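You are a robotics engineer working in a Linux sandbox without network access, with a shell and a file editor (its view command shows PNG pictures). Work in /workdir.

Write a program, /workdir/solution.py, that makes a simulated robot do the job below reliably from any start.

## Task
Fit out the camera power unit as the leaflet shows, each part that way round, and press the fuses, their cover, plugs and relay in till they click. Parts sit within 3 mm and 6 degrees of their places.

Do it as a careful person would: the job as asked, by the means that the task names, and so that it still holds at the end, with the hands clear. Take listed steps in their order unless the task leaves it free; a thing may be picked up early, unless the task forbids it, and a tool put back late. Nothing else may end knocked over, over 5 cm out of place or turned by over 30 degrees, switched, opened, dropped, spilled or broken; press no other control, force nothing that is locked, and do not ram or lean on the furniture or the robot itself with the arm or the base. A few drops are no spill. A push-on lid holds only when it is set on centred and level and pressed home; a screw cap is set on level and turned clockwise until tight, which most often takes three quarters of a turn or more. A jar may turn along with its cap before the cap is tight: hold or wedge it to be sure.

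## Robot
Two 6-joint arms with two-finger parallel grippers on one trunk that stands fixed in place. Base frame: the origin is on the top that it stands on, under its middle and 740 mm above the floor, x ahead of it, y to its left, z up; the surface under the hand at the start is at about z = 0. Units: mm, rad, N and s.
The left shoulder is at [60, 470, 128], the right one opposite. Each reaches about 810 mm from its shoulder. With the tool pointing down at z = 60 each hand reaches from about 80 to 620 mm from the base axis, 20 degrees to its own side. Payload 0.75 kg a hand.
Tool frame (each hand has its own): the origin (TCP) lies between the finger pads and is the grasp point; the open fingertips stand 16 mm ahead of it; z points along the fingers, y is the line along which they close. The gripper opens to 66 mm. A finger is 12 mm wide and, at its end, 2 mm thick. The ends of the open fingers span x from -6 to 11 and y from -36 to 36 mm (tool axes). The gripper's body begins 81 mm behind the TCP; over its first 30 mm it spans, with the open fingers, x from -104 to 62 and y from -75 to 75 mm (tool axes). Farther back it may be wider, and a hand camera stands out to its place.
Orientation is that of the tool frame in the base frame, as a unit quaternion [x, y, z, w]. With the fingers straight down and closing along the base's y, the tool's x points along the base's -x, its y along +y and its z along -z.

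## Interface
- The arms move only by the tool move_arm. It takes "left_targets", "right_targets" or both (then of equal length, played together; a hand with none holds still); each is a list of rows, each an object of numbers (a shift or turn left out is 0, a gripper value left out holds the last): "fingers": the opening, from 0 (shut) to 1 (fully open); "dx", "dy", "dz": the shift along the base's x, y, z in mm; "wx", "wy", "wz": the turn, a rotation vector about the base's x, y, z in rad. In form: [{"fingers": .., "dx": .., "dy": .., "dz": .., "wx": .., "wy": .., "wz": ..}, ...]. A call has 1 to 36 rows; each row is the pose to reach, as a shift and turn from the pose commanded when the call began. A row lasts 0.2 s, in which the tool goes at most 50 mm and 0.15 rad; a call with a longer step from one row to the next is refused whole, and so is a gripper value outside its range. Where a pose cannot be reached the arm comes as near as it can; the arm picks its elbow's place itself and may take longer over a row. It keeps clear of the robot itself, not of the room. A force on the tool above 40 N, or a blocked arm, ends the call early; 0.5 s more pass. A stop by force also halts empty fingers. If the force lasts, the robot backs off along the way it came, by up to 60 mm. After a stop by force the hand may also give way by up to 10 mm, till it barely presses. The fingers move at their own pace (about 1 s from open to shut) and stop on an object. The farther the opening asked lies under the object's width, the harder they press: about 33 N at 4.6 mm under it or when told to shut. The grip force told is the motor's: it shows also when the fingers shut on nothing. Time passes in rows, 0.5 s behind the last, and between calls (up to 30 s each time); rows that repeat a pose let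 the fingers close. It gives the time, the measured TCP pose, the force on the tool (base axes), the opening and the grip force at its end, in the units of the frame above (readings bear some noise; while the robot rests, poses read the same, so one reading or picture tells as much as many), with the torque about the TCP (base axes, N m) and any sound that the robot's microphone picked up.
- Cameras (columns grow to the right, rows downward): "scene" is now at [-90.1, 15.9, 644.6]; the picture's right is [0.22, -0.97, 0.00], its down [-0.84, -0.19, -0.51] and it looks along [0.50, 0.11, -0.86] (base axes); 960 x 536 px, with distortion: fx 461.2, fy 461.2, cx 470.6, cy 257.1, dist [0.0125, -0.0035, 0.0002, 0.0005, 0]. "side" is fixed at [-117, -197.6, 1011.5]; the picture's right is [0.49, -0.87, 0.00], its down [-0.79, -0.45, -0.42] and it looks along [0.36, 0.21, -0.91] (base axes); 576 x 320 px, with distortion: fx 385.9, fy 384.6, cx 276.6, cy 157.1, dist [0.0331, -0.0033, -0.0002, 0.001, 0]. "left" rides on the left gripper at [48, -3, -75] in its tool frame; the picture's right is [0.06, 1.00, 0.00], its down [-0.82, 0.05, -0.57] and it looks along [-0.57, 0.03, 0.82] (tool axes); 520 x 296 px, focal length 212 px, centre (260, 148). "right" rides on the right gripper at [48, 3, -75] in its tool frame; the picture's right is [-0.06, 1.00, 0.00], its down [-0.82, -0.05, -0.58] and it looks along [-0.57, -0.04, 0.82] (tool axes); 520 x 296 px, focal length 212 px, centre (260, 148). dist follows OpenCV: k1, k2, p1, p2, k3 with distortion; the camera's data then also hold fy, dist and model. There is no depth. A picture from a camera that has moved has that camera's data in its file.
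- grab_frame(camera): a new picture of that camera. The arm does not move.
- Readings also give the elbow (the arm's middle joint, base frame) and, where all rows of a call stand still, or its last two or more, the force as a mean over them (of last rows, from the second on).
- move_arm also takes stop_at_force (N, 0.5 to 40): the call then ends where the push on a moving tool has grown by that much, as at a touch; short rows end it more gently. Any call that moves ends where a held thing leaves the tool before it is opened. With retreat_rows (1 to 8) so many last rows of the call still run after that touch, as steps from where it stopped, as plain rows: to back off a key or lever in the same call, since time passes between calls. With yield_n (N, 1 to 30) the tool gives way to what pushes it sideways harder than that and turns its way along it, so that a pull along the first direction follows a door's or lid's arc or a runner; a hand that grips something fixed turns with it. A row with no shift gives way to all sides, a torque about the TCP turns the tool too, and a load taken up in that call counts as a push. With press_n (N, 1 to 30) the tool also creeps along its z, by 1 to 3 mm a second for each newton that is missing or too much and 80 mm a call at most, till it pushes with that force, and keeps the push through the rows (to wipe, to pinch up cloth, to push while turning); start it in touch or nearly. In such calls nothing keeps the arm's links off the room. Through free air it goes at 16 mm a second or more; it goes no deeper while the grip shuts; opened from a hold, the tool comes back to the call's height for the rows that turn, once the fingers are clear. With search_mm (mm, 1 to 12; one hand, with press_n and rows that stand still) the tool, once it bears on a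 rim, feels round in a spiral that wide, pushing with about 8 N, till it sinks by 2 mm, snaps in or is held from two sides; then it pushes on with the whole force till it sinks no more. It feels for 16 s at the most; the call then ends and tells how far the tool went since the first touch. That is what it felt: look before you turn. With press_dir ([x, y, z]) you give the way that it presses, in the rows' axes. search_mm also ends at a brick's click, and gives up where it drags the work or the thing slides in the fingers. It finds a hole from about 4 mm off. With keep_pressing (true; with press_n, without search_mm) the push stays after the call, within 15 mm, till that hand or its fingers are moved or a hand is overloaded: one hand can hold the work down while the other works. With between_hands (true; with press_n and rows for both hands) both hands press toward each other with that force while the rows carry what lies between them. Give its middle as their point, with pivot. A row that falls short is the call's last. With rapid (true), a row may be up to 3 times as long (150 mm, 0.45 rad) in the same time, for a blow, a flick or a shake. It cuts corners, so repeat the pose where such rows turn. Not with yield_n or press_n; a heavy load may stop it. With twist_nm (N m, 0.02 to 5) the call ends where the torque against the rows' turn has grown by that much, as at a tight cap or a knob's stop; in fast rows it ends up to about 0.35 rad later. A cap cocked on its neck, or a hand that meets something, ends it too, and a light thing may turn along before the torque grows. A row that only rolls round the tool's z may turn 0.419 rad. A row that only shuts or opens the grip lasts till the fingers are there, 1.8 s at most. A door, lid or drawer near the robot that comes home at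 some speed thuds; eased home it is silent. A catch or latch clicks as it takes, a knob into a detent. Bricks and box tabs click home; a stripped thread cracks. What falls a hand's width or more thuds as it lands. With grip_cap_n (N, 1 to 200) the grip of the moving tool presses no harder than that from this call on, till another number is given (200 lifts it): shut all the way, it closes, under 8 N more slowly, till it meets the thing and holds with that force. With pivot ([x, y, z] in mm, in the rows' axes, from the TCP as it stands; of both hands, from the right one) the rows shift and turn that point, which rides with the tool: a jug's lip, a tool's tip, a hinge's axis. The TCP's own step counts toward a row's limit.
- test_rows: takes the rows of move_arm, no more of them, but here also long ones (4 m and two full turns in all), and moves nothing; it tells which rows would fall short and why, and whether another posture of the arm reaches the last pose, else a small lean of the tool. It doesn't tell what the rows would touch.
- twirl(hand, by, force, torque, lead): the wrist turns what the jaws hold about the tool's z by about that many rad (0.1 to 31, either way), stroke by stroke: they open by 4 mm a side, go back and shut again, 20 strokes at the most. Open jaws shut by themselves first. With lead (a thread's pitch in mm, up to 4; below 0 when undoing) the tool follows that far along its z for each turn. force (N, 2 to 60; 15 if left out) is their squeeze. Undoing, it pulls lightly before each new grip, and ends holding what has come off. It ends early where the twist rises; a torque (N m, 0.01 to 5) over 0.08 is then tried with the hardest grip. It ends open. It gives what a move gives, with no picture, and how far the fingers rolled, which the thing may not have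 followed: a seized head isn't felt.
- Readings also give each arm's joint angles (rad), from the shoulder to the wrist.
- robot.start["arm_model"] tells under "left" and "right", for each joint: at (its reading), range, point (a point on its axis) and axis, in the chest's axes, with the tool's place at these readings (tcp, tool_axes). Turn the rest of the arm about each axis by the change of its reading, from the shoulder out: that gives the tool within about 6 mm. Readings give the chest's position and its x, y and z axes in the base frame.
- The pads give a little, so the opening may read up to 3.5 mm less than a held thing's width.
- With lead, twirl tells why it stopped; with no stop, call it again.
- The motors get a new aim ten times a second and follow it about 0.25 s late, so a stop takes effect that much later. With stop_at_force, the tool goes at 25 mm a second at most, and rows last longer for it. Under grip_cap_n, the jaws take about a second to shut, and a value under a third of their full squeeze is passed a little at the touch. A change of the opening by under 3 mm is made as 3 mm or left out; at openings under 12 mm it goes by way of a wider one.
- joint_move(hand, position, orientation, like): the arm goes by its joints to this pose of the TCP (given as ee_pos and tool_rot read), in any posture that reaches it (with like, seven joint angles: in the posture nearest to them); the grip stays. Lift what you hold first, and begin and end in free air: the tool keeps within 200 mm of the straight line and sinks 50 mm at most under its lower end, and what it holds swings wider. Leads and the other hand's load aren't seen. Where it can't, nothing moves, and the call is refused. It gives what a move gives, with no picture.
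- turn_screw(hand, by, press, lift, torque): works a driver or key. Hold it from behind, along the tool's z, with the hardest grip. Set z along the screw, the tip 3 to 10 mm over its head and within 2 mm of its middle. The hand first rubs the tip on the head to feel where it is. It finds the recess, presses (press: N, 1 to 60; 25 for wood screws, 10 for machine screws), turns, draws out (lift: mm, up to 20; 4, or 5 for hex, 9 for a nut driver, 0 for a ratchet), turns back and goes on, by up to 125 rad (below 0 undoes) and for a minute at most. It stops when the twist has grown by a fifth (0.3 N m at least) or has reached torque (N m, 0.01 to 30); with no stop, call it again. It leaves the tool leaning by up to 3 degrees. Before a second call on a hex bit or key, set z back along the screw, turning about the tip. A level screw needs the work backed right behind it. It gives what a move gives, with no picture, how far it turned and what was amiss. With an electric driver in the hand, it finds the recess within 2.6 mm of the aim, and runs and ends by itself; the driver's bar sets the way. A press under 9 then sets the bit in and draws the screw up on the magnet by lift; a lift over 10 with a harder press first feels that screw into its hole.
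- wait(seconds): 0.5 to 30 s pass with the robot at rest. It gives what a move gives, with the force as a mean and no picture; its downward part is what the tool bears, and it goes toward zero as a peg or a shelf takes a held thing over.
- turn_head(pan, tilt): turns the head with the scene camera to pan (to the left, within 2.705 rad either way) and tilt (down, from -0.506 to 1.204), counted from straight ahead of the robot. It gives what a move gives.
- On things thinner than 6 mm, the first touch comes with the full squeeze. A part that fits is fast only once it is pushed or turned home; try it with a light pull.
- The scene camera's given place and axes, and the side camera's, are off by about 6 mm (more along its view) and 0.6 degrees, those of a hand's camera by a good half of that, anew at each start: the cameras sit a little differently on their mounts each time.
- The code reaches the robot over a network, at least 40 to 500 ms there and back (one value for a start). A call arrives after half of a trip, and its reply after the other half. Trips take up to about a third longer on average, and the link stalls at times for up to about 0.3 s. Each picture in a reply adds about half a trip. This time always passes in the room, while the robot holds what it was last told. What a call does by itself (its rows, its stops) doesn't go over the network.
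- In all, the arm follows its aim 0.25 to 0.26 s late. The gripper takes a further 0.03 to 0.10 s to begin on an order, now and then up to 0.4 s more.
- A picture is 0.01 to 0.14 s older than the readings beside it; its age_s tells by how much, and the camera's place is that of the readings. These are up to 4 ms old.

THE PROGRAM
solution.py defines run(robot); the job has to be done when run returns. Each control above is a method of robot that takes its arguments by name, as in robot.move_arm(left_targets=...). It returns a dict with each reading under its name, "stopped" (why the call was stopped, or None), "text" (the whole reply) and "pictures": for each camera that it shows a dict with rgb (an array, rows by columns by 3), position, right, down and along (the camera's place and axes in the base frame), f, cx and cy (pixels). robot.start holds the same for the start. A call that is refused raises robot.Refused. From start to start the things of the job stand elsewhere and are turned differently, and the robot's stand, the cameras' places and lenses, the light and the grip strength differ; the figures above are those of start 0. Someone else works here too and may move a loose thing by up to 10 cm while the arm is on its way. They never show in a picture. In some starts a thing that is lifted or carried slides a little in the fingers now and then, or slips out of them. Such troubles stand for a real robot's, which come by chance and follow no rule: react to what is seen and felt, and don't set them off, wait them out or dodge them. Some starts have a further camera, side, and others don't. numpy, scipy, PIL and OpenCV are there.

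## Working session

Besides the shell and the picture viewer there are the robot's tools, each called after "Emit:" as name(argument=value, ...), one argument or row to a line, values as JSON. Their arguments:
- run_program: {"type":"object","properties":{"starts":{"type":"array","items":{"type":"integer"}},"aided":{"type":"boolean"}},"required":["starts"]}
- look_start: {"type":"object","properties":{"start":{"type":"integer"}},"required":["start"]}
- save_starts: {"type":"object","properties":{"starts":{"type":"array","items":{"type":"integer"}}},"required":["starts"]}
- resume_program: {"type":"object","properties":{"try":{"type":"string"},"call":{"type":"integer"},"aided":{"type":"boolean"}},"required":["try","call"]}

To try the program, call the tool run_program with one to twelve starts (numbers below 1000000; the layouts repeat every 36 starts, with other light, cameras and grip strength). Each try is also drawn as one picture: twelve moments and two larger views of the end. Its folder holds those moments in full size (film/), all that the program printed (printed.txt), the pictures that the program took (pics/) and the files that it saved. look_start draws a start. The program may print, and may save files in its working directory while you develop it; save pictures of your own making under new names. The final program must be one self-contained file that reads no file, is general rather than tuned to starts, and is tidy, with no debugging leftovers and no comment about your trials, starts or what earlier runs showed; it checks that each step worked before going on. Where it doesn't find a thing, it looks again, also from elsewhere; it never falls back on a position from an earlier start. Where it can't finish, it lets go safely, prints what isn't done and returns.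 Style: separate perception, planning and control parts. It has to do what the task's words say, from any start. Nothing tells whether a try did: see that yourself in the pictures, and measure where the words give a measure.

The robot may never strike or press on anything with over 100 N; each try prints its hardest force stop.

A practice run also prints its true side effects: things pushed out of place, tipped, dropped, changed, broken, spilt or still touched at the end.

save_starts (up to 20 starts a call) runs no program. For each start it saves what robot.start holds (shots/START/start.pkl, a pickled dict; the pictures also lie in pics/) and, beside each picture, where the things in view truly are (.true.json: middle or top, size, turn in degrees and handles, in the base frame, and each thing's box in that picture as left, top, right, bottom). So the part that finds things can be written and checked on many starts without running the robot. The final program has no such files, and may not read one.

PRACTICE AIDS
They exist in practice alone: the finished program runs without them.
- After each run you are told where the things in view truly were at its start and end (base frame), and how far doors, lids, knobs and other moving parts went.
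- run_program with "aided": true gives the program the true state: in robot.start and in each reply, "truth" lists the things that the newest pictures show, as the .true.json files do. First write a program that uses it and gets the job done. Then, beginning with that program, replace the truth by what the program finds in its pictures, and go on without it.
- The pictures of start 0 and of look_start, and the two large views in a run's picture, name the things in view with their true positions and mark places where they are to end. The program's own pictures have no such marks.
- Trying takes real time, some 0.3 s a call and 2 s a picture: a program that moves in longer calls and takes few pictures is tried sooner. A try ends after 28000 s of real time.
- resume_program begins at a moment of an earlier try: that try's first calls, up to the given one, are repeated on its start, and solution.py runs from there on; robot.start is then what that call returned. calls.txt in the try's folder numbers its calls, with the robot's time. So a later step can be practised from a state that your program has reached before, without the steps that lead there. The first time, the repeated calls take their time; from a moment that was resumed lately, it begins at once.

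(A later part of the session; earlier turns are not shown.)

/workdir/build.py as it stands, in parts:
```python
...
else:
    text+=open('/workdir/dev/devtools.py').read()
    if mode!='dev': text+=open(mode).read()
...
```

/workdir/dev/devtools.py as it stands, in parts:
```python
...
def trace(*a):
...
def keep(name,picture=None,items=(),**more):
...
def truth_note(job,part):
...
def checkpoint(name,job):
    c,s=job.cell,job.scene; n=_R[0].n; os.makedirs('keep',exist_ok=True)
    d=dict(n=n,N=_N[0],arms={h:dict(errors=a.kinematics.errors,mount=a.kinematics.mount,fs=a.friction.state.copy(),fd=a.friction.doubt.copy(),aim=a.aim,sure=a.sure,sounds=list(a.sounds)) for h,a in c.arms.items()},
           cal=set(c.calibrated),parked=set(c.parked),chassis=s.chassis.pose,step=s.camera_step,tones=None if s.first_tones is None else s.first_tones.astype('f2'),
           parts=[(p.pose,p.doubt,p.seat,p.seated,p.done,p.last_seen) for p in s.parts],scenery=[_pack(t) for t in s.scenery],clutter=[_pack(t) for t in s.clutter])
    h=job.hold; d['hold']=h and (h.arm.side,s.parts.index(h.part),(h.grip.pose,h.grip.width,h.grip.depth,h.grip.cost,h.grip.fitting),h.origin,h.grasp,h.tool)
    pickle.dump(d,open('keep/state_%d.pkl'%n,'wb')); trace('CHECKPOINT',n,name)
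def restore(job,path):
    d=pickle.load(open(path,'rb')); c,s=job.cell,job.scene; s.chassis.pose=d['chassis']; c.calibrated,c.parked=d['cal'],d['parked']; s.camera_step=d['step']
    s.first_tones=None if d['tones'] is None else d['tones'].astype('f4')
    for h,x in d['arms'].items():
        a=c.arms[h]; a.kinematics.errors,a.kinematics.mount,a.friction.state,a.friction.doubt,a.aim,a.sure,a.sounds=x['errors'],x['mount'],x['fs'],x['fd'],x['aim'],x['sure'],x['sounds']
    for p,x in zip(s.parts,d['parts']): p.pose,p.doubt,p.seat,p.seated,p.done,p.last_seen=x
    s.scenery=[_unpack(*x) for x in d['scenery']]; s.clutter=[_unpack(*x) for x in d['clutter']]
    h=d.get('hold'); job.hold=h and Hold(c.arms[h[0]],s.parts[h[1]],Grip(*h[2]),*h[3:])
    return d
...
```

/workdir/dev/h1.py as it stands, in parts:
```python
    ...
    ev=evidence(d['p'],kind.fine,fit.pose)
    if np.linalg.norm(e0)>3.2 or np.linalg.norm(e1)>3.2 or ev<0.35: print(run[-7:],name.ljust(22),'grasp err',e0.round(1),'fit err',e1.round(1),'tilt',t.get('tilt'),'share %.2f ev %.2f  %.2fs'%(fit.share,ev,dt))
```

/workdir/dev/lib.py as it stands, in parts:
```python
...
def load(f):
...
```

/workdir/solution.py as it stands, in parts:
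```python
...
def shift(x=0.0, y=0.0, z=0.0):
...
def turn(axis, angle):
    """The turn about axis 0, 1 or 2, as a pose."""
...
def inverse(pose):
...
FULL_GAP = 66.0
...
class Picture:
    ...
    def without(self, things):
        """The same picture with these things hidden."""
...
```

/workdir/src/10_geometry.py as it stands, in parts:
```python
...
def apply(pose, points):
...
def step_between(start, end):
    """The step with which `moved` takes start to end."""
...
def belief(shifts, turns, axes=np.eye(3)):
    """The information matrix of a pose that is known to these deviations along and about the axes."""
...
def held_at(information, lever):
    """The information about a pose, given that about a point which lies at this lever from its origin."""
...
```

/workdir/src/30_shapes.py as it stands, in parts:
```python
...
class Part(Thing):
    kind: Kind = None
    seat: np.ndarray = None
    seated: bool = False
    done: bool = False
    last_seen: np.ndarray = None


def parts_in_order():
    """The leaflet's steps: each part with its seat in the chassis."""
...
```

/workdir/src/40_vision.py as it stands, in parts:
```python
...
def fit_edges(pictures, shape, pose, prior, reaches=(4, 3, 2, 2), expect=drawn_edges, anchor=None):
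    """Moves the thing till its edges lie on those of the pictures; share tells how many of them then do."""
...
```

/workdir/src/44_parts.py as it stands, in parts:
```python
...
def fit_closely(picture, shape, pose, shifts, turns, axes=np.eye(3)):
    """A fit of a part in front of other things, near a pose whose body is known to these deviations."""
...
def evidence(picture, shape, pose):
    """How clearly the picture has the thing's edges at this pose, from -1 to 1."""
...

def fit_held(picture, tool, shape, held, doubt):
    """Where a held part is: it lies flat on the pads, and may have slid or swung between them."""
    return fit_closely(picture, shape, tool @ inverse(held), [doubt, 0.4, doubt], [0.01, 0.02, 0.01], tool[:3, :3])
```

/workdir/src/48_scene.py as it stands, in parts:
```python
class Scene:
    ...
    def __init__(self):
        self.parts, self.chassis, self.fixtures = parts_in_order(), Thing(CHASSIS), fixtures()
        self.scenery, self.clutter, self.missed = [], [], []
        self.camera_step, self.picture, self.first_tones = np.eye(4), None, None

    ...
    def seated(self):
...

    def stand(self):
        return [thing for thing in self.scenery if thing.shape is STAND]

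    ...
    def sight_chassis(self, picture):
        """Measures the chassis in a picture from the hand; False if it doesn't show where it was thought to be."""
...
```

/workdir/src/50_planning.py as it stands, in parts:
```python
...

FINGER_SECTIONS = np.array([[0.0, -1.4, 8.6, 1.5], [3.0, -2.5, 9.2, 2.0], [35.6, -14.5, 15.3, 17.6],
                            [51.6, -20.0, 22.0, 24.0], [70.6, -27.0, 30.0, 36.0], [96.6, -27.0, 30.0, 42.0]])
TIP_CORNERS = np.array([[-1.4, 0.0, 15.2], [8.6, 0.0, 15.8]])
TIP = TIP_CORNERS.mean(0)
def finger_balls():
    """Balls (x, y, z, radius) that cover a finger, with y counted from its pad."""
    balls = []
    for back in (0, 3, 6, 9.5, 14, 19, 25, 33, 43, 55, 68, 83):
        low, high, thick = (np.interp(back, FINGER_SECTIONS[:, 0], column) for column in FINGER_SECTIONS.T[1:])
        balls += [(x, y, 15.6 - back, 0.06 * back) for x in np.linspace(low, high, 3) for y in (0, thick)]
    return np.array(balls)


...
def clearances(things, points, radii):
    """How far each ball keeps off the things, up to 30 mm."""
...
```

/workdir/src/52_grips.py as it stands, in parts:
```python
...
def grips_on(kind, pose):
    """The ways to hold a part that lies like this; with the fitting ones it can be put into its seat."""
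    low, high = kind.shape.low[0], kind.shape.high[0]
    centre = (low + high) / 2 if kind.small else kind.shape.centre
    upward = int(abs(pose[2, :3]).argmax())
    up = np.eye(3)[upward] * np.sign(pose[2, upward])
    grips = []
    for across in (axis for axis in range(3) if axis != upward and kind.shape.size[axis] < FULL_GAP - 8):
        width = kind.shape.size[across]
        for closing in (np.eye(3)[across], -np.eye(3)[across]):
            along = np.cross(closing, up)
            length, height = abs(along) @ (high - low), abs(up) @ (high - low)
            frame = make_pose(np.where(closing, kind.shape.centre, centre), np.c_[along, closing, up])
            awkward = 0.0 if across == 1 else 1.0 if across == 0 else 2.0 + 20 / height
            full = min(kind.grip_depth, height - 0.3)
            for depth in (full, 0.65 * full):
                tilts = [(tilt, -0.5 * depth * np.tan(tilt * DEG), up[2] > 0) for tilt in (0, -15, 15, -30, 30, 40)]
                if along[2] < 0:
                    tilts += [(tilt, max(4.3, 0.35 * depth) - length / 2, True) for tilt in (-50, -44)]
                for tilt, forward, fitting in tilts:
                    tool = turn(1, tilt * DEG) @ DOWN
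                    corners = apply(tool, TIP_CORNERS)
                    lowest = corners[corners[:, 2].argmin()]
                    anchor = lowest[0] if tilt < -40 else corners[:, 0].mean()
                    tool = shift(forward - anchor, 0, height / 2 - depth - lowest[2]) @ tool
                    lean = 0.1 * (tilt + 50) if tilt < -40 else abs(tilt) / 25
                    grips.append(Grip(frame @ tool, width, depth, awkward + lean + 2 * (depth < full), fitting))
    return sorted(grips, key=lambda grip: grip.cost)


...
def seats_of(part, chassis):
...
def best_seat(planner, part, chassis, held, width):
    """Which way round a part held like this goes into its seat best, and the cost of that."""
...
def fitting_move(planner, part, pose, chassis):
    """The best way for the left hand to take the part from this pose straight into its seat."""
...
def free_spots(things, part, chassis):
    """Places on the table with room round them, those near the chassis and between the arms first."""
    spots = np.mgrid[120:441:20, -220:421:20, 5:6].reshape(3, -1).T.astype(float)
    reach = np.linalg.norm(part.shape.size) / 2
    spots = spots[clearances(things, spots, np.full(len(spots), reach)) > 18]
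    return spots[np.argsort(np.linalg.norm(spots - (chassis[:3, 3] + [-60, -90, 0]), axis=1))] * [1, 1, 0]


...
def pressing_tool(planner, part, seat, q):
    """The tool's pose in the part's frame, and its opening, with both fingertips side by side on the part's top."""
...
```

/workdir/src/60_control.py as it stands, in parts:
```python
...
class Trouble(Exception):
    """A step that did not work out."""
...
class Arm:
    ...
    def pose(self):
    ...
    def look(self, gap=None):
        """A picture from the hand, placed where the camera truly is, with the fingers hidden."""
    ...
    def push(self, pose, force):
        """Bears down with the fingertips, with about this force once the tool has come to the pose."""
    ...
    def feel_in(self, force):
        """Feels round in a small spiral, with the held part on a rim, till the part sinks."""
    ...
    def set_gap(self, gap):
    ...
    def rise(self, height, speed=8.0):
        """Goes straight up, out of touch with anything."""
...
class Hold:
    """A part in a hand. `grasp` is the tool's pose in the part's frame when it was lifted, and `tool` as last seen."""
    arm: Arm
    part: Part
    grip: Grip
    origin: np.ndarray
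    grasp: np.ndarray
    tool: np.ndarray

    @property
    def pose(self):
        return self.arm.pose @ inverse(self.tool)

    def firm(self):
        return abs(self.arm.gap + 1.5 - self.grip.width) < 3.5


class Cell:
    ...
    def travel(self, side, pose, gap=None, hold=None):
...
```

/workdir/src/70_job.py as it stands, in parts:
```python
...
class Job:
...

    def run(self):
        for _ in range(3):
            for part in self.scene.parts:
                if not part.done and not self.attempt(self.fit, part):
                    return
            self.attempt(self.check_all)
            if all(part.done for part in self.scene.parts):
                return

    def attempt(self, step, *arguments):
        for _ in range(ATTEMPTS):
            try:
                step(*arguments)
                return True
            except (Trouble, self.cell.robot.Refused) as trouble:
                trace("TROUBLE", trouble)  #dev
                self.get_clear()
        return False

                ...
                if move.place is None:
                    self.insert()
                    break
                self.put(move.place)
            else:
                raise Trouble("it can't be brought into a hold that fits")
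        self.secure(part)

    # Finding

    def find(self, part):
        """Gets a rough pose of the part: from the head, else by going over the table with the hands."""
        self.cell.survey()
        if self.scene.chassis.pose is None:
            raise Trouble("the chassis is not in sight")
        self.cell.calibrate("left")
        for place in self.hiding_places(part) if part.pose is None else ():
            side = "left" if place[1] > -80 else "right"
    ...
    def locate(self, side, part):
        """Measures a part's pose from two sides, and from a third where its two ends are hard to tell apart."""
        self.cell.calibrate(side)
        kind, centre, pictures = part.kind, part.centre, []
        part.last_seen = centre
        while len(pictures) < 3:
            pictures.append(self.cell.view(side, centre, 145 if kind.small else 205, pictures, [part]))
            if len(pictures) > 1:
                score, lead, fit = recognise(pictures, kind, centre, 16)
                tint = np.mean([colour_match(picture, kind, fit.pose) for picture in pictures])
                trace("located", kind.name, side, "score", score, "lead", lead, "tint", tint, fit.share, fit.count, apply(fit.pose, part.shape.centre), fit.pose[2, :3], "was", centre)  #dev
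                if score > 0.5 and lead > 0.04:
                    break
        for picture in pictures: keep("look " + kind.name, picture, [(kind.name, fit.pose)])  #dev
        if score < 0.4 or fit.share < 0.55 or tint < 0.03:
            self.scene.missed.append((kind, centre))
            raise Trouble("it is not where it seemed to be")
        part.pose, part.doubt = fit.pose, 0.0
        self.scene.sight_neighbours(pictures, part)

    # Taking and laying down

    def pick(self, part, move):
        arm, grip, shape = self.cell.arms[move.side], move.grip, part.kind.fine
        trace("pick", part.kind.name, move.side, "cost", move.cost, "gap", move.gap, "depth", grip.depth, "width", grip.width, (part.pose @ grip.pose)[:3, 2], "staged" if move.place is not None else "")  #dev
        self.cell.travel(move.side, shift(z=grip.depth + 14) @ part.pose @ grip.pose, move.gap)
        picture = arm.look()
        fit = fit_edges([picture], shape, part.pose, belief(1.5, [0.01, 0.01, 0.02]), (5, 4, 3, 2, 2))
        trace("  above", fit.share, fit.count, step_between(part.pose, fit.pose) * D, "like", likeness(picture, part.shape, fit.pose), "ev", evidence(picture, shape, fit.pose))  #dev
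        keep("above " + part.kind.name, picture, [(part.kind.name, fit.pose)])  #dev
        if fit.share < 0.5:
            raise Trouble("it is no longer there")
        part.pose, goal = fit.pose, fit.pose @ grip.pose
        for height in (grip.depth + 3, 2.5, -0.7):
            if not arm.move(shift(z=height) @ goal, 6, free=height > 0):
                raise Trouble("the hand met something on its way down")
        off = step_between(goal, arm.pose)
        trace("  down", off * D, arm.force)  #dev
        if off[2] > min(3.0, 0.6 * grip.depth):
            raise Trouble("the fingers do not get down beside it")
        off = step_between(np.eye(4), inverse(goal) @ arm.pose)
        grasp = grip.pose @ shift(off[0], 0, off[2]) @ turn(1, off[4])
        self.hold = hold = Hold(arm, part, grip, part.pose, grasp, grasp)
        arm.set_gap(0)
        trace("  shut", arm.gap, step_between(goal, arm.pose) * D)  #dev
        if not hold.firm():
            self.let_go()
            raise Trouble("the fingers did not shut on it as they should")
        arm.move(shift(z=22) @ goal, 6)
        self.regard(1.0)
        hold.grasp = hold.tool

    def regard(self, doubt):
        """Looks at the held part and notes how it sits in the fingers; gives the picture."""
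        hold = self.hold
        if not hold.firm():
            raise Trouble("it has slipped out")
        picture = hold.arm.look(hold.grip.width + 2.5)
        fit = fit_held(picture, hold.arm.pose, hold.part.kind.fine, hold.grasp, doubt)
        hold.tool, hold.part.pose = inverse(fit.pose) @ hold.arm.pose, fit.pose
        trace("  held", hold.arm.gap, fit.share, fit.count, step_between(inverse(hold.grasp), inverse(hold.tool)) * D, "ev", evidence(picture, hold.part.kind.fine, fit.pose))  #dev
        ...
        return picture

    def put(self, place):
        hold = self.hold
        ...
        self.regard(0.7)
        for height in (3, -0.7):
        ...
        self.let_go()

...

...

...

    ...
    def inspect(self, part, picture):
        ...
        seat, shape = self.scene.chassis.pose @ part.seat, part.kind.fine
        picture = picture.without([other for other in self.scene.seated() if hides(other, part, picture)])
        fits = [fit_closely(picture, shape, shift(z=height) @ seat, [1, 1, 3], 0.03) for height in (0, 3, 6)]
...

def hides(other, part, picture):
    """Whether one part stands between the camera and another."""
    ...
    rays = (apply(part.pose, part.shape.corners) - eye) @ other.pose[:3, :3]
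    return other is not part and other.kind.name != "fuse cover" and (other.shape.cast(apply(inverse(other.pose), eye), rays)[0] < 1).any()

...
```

```bash
cd /workdir/dev; cat > a1.py <<'E'
from lib import *
K={p.kind.name:p.kind for p in parts_in_order()}
for run in sys.argv[1:]:
  prev=None
  for f in sorted(glob.glob(f'../runs/{run}/keep/*.pkl')):
    if 'look' in f: prev=f
    if 'above' not in f: continue
    d=load(f); k,T=d['items'][0]; T0=pickle.load(open(prev,'rb'))['items'][0][1]; p=d['p']; sh=K[k].fine; A=p.pose[:3,:3]
    a=fit_edges([p],sh,T0,held_at(belief([1.5,1.5,0.3],1,A)*np.kron([[1,0],[0,0]],np.ones((3,3)))+belief(1e3,[0.01,0.01,0.02]),T0[:3,:3]@sh.centre),(5,4,3,2,2))
    b=fit_closely(p,sh,T0,[1.5,1.5,0.3],0.015,A)
    c=lambda X:((apply(X,sh.centre)-apply(T0,sh.centre))@A).round(1)
    print(run[-1],os.path.basename(f)[:-4].replace('above_','').ljust(16),'edges',c(a.pose),'%.2f %.2f'%(a.share,evidence(p,sh,a.pose)),'closely',c(b.pose),'%.2f %.2f'%(b.share,evidence(p,sh,b.pose)),'turn diff',(step_between(a.pose,b.pose)[3:]*57).round(1))
E
python3 a1.py 021_start0 021_start3 021_start5 | sed 's/  */ /g'
```

```text
0 005_supply edges [ 0. -0.2 0.3] 0.96 0.73 closely [ 0. -0.2 0.3] 0.98 0.73 turn diff [ 0. -0. 0.]
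0 014_battery edges [-0. -0.7 0.1] 0.61 0.69 closely [-0. -0.7 0.1] 0.67 0.70 turn diff [-0.1 0. 0. ]
0 023_purple_fuse edges [-0.2 -0.4 0.1] 0.93 0.70 closely [-0.2 -0.4 0.1] 0.93 0.70 turn diff [ 0.1 -0.1 0.3]
0 028_purple_fuse edges [ 0.1 -0.2 0.2] 0.82 0.72 closely [ 0.1 -0.2 0.2] 0.89 0.72 turn diff [-0. -0. -0.]
0 048_purple_fuse edges [ 0. -0.8 -0. ] 0.74 0.57 closely [ 0.1 -0.7 0. ] 0.81 0.57 turn diff [0.2 0.4 0.4]
0 058_pink_fuse edges [-0.3 0.3 -0. ] 0.88 0.67 closely [-0.3 0.2 0.1] 0.93 0.71 turn diff [ 0.3 -0.2 -0.2]
0 070_orange_fuse edges [0. 0. 0.1] 0.90 0.71 closely [0. 0.1 0.1] 0.86 0.71 turn diff [-0. 0. -0.1]
0 075_orange_fuse edges [-0.1 -0.7 0.2] 0.97 0.76 closely [-0.1 -0.7 0.2] 0.97 0.77 turn diff [-0.2 -0. -0.1]
0 085_red_fuse edges [-0.4 -1.1 0.2] 0.76 0.57 closely [-0.3 -1.1 0.2] 0.81 0.57 turn diff [-0.5 -0.4 -0.1]
0 098_fuse_cover edges [-0.6 0.1 -0.1] 0.86 0.71 closely [-0.5 -0.1 -0. ] 0.91 0.71 turn diff [-0.1 0.3 -0.2]
0 107_plug edges [-0.4 0.1 -0.1] 0.95 0.71 closely [-0.4 0.1 -0. ] 1.00 0.71 turn diff [ 0.1 -0.1 -0.2]
0 112_plug edges [-0.1 -0.9 0. ] 0.89 0.78 closely [-0.1 -0.8 -0. ] 0.94 0.78 turn diff [ 0.3 -0.7 0.3]
0 122_plug edges [-0.2 -0.2 -0.1] 0.96 0.76 closely [-0.1 -0.2 0.1] 1.00 0.76 turn diff [ 0.2 -0.3 -0.1]
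0 127_plug edges [-0.2 0.4 0.2] 0.80 0.52 closely [-0.2 0.5 0.2] 0.81 0.50 turn diff [ 0.1 -0.7 0.1]
0 136_plug edges [ 0.3 0.1 -0.1] 0.83 0.74 closely [ 0.4 0. -0. ] 1.00 0.74 turn diff [ 0.3 0.1 -0.1]
0 140_plug edges [-0.1 0.3 -0.1] 0.89 0.76 closely [-0.1 0.2 -0. ] 1.00 0.75 turn diff [ 0.4 0. -0.2]
0 145_plug edges [0. 0.5 0.2] 0.89 0.48 closely [0. 0.5 0.2] 0.77 0.47 turn diff [ 0.1 -0.6 0.1]
0 155_plug edges [-0.1 0.4 -0.1] 0.65 0.77 closely [ 0. 0.4 -0. ] 0.82 0.78 turn diff [0.2 0.2 0.4]
0 160_plug edges [-0.3 -0.8 -0.1] 0.93 0.78 closely [-0.3 -0.7 -0.1] 0.94 0.78 turn diff [-0.1 -0.6 0.1]
0 170_relay edges [ 0.4 -0.2 0.3] 0.67 0.57 closely [ 0.3 -0.1 0.3] 0.88 0.62 turn diff [-0.4 1.2 -0. ]
0 175_relay edges [-0.3 0. 0.6] 0.89 0.82 closely [-0.3 0. 0.7] 0.89 0.82 turn diff [-0. 0. 0.]
3 006_supply edges [-0.3 0.4 0.4] 0.97 0.67 closely [-0.3 0.3 0.4] 0.97 0.67 turn diff [ 0.1 -0. 0. ]
3 015_battery edges [ 0.1 -0.3 0.3] 0.61 0.73 closely [ 0.1 -0.4 0.2] 0.63 0.74 turn diff [ 0.1 0.2 -0. ]
3 024_purple_fuse edges [-0.2 0.4 0.1] 0.96 0.64 closely [-0.2 0.4 0.1] 0.97 0.63 turn diff [ 0. 0.2 -0.2]
3 029_purple_fuse edges [-0.1 -0.4 0.2] 0.95 0.73 closely [-0.1 -0.4 0.2] 0.95 0.73 turn diff [0.1 0.2 0.1]
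3 041_pink_fuse edges [ 0.4 0.5 -0. ] 0.86 0.69 closely [0.4 0.4 0.2] 0.95 0.69 turn diff [ 0.1 -0.5 -0.2]
3 047_pink_fuse edges [-0.3 -0.2 0.1] 0.97 0.71 closely [-0.3 -0.2 0.1] 0.97 0.70 turn diff [-0.2 0.1 -0.2]
5 010_supply edges [-0.4 0.5 0. ] 0.00 0.00 closely [-0.5 0.4 0. ] 0.00 0.00 turn diff [ 0.1 -0. -0.1]
5 015_supply edges [0.1 0.4 0.8] 0.95 0.73 closely [0.2 0.5 0.8] 0.95 0.73 turn diff [ 0. -0. 0.]
5 024_battery edges [-0.4 0.5 0.1] 0.56 0.63 closely [-0.4 0.2 0. ] 0.60 0.67 turn diff [-0.2 0.2 -0. ]
5 036_purple_fuse edges [-0. 0.2 0.1] 0.81 0.74 closely [-0. 0.2 0.1] 0.89 0.74 turn diff [-0.3 -0.3 -0. ]
5 041_purple_fuse edges [ 0.5 -0.2 0.2] 0.79 0.74 closely [ 0.5 -0.4 0.2] 0.95 0.73 turn diff [-0. 0.6 -0.2]
```

```bash
cd /workdir; python3 - <<'E'
def sub(p,*pairs):
    s=open(p).read()
    for a,b in pairs:
        assert s.count(a)==1,(p,a,s.count(a)); s=s.replace(a,b)
    open(p,'w').write(s)
sub('src/50_planning.py',
 ("[[0.0, -1.4, 8.6, 1.5], [3.0, -2.5, 9.2, 2.0], [35.6, -14.5, 15.3, 17.6],\n                            [51.6, -20.0, 22.0, 24.0], [70.6, -27.0, 30.0, 36.0], [96.6, -27.0, 30.0, 42.0]]",
  "[[0.0, -2.6, 9.4, 1.8], [3.4, -2.6, 9.4, 2.0], [36.0, -14.5, 15.3, 17.6],\n                            [52.0, -20.0, 22.0, 24.0], [71.0, -27.0, 30.0, 36.0], [97.0, -27.0, 30.0, 42.0]]"),
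 ("[[-1.4, 0.0, 15.2], [8.6, 0.0, 15.8]]","[[-2.6, 0.0, 16.0], [9.4, 0.0, 16.0]]"),
 ("15.6 - back","16 - back"))
sub('src/52_grips.py',
 ("max(4.3, 0.35 * depth) - length / 2","0.35 * full - length / 2"),
 ("""    reach = np.linalg.norm(part.shape.size) / 2
    spots = spots[clearances(things, spots, np.full(len(spots), reach)) > 18]
    return spots[np.argsort(np.linalg.norm(spots - (chassis[:3, 3] + [-60, -90, 0]), axis=1))] * [1, 1, 0]
""","""    room = clearances(things, spots, np.full(len(spots), np.linalg.norm(part.shape.size) / 2 + 18))
    costs = np.linalg.norm(spots - (chassis[:3, 3] + [-60, -90, 0]), axis=1) - 6 * room
    return spots[room > 0][np.argsort(costs[room > 0])] * [1, 1, 0]
"""),
 ('''"""Places on the table with room round them, those near the chassis and between the arms first."""''','''"""Places on the table with room round them; the roomy ones near the chassis and between the arms come first."""'''))
s=open('src/44_parts.py').read(); s=s[:s.index('def fit_held')]+'''def fit_held(picture, tool, shape, held, doubt, ways):
    """Where a held part is, and how far it has slid: it lies flat on the pads, and may have gone any of these ways."""
    def attempt(slide, doubt, swing):
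        start = shift(*slide) @ tool @ inverse(held)
        pose = fit_closely(picture, shape, start, [doubt, 0.4, doubt], [0.01, swing, 0.01], tool[:3, :3]).pose
        drift = np.linalg.norm(apply(pose, shape.centre) - apply(start, shape.centre))
        return evidence(picture, shape, pose) - 0.1 * max(0.0, drift - 1.5), pose

    score, pose = attempt(np.zeros(3), doubt, 0.02)
    if score < 0.4:
        slid = max((attempt(way * length, 1.0, 0.05) for way in ways for length in (-4, 3, 5.5, 8, 11)), key=lambda fit: fit[0])
        if slid[0] > score + 0.18:
            return slid[1], True
    return pose, False
'''
s=s.replace("Where a held part is, and how far it has slid:","Where a held part is, and whether it has slid:")
open('src/44_parts.py','w').write(s)
sub('src/30_shapes.py',("    done: bool = False\n","    clicked: bool = False\n    done: bool = False\n"))
sub('src/60_control.py',
 ("`grasp` is the tool's pose in the part's frame when it was lifted, and `tool` as last seen.","`grasp` is the tool's pose in the part's frame when it last settled there, and `tool` as last seen."))
s=open('src/70_job.py').read()
a=s.index('    # Taking and laying down'); b=s.index('def hides(')
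s=s[:a]+'''    # Taking and laying down

    def pick(self, part, move):
        arm, grip, shape = self.cell.arms[move.side], move.grip, part.kind.fine
        trace("pick", part.kind.name, move.side, "cost", move.cost, "gap", move.gap, "depth", grip.depth, "width", grip.width, (part.pose @ grip.pose)[:3, 2], "staged" if move.place is not None else "")  #dev
        self.cell.travel(move.side, shift(z=grip.depth + 14) @ part.pose @ grip.pose, move.gap)
        picture = arm.look()
        fit = fit_closely(picture, shape, part.pose, [1.5, 1.5, 0.3], 0.015, picture.pose[:3, :3])
        trace("  above", fit.share, step_between(part.pose, fit.pose) * D, "ev", evidence(picture, shape, fit.pose))  #dev
        keep("above " + part.kind.name, picture, [(part.kind.name, fit.pose)])  #dev
        if evidence(picture, shape, fit.pose) < 0.3:
            raise Trouble("it is no longer there")
        part.pose, goal = fit.pose, fit.pose @ grip.pose
        for height in (grip.depth + 3, 2.5, -0.7, -1.2, -2.0):
            if not arm.move(shift(z=height) @ goal, 6, free=height > 0):
                raise Trouble("the hand met something on its way down")
            if height < 0 and step_between(goal, arm.pose)[2] < 0.2 * grip.depth:
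                break
        off = step_between(np.eye(4), inverse(goal) @ arm.pose)
        trace("  down", height, step_between(goal, arm.pose) * D, arm.force)  #dev
        if step_between(goal, arm.pose)[2] > 0.5 * grip.depth:
            raise Trouble("the fingers do not get down beside it")
        grasp = grip.pose @ shift(off[0], 0, off[2]) @ turn(1, off[4])
        self.hold = hold = Hold(arm, part, grip, part.pose, grasp, grasp)
        arm.set_gap(0)
        trace("  shut", arm.gap, step_between(goal, arm.pose) * D)  #dev
        if not hold.firm():
            self.let_go()
            raise Trouble("the fingers did not shut on it as they should")
        part.seated = part.clicked = False
        arm.move(shift(z=22) @ goal, 6)
        self.regard(1.0)
        hold.grasp = hold.tool

    def regard(self, doubt):
        """Looks at the held part and notes how it sits in the fingers; gives the picture."""
        hold = self.hold
        if not hold.firm():
            raise Trouble("it has slipped out")
        picture = hold.arm.look(hold.grip.width + 2.5)
        downs = np.unique([[0, 0, -1], (-hold.pose[:3, :3] @ hold.origin[2, :3]).round(1)], axis=0)
        hold.part.pose, slid = fit_held(picture, hold.arm.pose, hold.part.kind.fine, hold.grasp, doubt, downs)
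        hold.tool = inverse(hold.part.pose) @ hold.arm.pose
        trace("  held", hold.arm.gap, "SLID" if slid else "", step_between(inverse(hold.grasp), inverse(hold.tool)) * D, "ev", evidence(picture, hold.part.kind.fine, hold.part.pose))  #dev
        keep("held " + hold.part.kind.name, picture, [(hold.part.kind.name, hold.part.pose)], tool=hold.arm.pose, gap=hold.arm.gap, grasp=hold.grasp, doubt=doubt, chassis=self.scene.chassis.pose)  #dev
        if slid:
            hold.grasp = hold.tool
        return picture

    def put(self, place):
        hold = self.hold
        self.cell.travel(hold.arm.side, shift(z=14) @ place @ hold.tool, None, hold)
        self.regard(0.7)
        for height in (3, -0.7):
            hold.arm.move(shift(z=height) @ place @ hold.tool, 5, free=height > 0)
        hold.part.pose = place
        self.let_go()

    def let_go(self):
        hold, self.hold = self.hold, None
        hold.arm.set_gap(min(FULL_GAP, max(hold.arm.gap, hold.grip.width) + 9))
        hold.arm.rise(hold.grip.depth + 18, 6)

    # Fitting

    def insert(self):
        """Sets the held part into its seat, and lets it go once it is caught there."""
        hold, arm, chassis = self.hold, self.left, self.scene.chassis
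        part, kind = hold.part, hold.part.kind
        way = best_seat(self.cell.planners["left"], part, chassis.pose, hold.tool, hold.grip.width)[0]
        if way is None:
            raise Trouble("held like this, it does not go into its seat")
        part.seat = seats_of(part, np.eye(4))[way]

        def goal(height):
            return shift(z=height) @ chassis.pose @ part.seat @ hold.tool

        def aim_anew():
            if not self.scene.sight_chassis(self.regard(0.5)):
                raise Trouble("the chassis is not where it was")
            trace("  off seat", off() * D, arm.force, truth_note(self, part))  #dev

        def off():
            return step_between(goal(0), arm.pose)

        def caught():
            return off()[2] < kind.entry + 0.35 * (kind.rim - kind.entry) or self.hear(part)

        self.cell.travel("left", goal(kind.rim + 14), None, hold)
        checkpoint("insert " + kind.name, self)  #dev
        for _ in range(4):
            aim_anew()
            arm.move(goal(kind.rim + 6), 4)
            aim_anew()
            for height in kind.rim + np.array([3, 2, 1, 0.5]):
                if arm.move(goal(height), 4) and np.linalg.norm(off()[:2]) < 0.6:
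                    break
            trace("  lined up", height, off() * D)  #dev
            for height in np.arange(kind.rim - 2, kind.entry - 3, -2.5):
                if not arm.move(goal(height), 3, free=False) or off()[2] > height + 3.5:
                    break
            trace("  lowered", height, off() * D, arm.force)  #dev
            if not kind.thin and not caught():
                arm.feel_in(10 if kind.clicks else 6)
            if kind.clicks and off()[2] < kind.rim - 1.5:
                self.bear_down(part, shift(z=off()[2]) @ goal(0), 12)
            aim_anew()
            if caught():
                arm.push(arm.pose, 3)
                part.seated = True
                return self.let_go()
            arm.rise(kind.rim + 12 - off()[2], 4)
        raise Trouble("it does not find its way into its seat")

    def hear(self, part):
        """Whether the part at hand has clicked in. After a pop no part is trusted to be fast."""
        while self.left.sounds:
            sound = self.left.sounds.pop(0)
            for other in self.scene.within_reach() if sound == "pop" else ():
                other.clicked = False
            part.clicked |= sound == "snap"
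        return part.clicked

    def bear_down(self, part, pose, most):
        """Pushes harder and harder, up to this force, till the part clicks."""
        clicked = self.hear(part)
        for force in range(4, most + 1, 4):
            going = self.left.push(pose, force)
            trace("  push", force, step_between(pose, self.left.pose) * D, self.left.force)  #dev
            if not going or self.left.force[2] > 36 or (self.hear(part) and not clicked):
                break

    def inspect(self, part):
        """Measures a part in the chassis; gives its step from its seat, or None if it doesn't show there."""
        picture = self.left.look()
        if not self.scene.sight_chassis(picture):
            raise Trouble("the chassis is not where it was")
        seat, shape = self.scene.chassis.pose @ part.seat, part.kind.fine
        picture = picture.without([other for other in self.scene.seated() if hides(other, part, picture)])
        poses = [fit_closely(picture, shape, shift(z=height) @ seat, [1, 1, 3], 0.03).pose for height in (0, 3, 6, 9)]
        scores = [evidence(picture, shape, pose) for pose in poses]
        part.pose = poses[int(np.argmax(scores))]
        trace("  inspect", part.kind.name, step_between(seat, part.pose) * D, "ev", (100 * np.array(scores)).astype(int), truth_note(self, part))  #dev
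        keep("inspect " + part.kind.name, picture, [(part.kind.name, part.pose), ("chassis", self.scene.chassis.pose)])  #dev
        return step_between(seat, part.pose) if max(scores) > 0.35 else None

    def secure(self, part):
        """Checks a part that was let go in its seat, and presses it till it is fast; takes it out again if it won't be."""
        seat, kind = self.scene.chassis.pose @ part.seat, part.kind
        tool, gap = pressing_tool(self.cell.planners["left"], part, seat, self.left.q)
        self.cell.travel("left", shift(z=26) @ seat @ tool, FULL_GAP)
        for presses in range(3):
            off = self.inspect(part)
            if off is None:
                part.seated, part.done, part.last_seen = False, False, part.centre
                raise Trouble("it is not in its seat")
            fast = not kind.clicks or (self.hear(part) and (presses or part.done)) or (presses == 2 and off[2] < 1.3)
            if fast and off[2] < 2.8:
                part.clicked, part.done = kind.clicks, True
                return
            if kind.clicks and presses < 2:
                self.press(part, tool, gap, max(0.0, off[2]))
        part.done = False
        self.refit(part)

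    def press(self, part, tool, gap, above):
        arm, goal = self.left, self.scene.chassis.pose @ part.seat @ tool
        arm.move(shift(z=above + 12) @ goal, 6)
        arm.set_gap(gap)
        for height in (above + 6, above + 2, above):
            arm.move(shift(z=height) @ goal, 4, free=height > above)
        self.bear_down(part, goal, 12 if self.hear(part) else 28)
        arm.rise(26 - step_between(goal, arm.pose)[2], 6)
        arm.set_gap(FULL_GAP)

    def refit(self, part):
        """Lifts a part that sits badly, and sets it in once more."""
        move = fitting_move(self.cell.planners["left"], part, part.pose, self.scene.chassis.pose)
        if move is not None:
            self.pick(part, move)
            self.insert()
        raise Trouble("it did not sit right")


'''+s[b:]
a=s.index('    def run(self):'); b=s.index('    def attempt(')
s=s[:a]+'''    def run(self):
        for parts in (self.scene.parts[:self.scene.parts.index(self.scene.cover)], self.scene.parts):
            for _ in range(3):
                if not all(part.done or self.attempt(self.fit, part) for part in parts):
                    return
                for part in self.scene.within_reach():
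                    self.attempt(self.check, part)
                if all(part.done for part in parts):
                    break
            else:
                return

'''+s[b:]
s=s.replace('''    # Finding
''','''    def check(self, part):
        checkpoint("check " + part.kind.name, self)  #dev
        if part.seated:
            self.secure(part)

    # Finding
''')
s=s.replace("fit.share < 0.55 or tint","fit.share < 0.45 or tint")
s=s.replace('other.kind.name != "fuse cover" and ','')
s=s.replace("for other in self.scene.seated() if hides","for other in self.scene.within_reach() if hides")
open('src/70_job.py','w').write(s)
sub('src/48_scene.py',("    def stand(self):",'''    def within_reach(self):
        """The seated parts, but for the fuses once their cover is on."""
        return [part for part in self.seated() if not (self.cover.seated and part.kind.thin)]

    def stand(self):'''),
 ("        self.scenery, self.clutter, self.missed = [], [], []\n","        self.cover = next(part for part in self.parts if part.kind.name == \"fuse cover\")\n        self.scenery, self.clutter, self.missed = [], [], []\n"))
sub('dev/devtools.py',("(p.pose,p.doubt,p.seat,p.seated,p.done,p.last_seen)","(p.pose,p.doubt,p.seat,p.seated,p.done,p.last_seen,p.clicked)"),("p.pose,p.doubt,p.seat,p.seated,p.done,p.last_seen=x","p.pose,p.doubt,p.seat,p.seated,p.done,p.last_seen,p.clicked=(*x,x[4])[:7]"))
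E
python3 build.py dev; python3 -m pyflakes solution.py 2>/dev/null | head
```

```text
2143 lines
```

```bash
cd /workdir && ls && wc -l src/*.py solution.py && ls runs | tail -20
```

```text
build.py
dev
layouts.txt
pics
runs
shots
solution.py
src
start0
truthlib.py
view
    90 src/10_geometry.py
    87 src/20_kinematics.py
   217 src/30_shapes.py
   262 src/40_vision.py
    96 src/42_hand.py
    92 src/44_parts.py
   208 src/46_survey.py
    91 src/48_scene.py
   191 src/50_planning.py
   163 src/52_grips.py
   249 src/60_control.py
   345 src/70_job.py
  2143 solution.py
  4234 total
011_start13
012_start1
012_start13
013_start0
014_start0
015_start0
015_start3
015_start4
016_start0
017_start0
018_start0
019_start0
019_start4
019_start5
020_start0
021_start0
021_start3
021_start4
021_start5
022_start5
```

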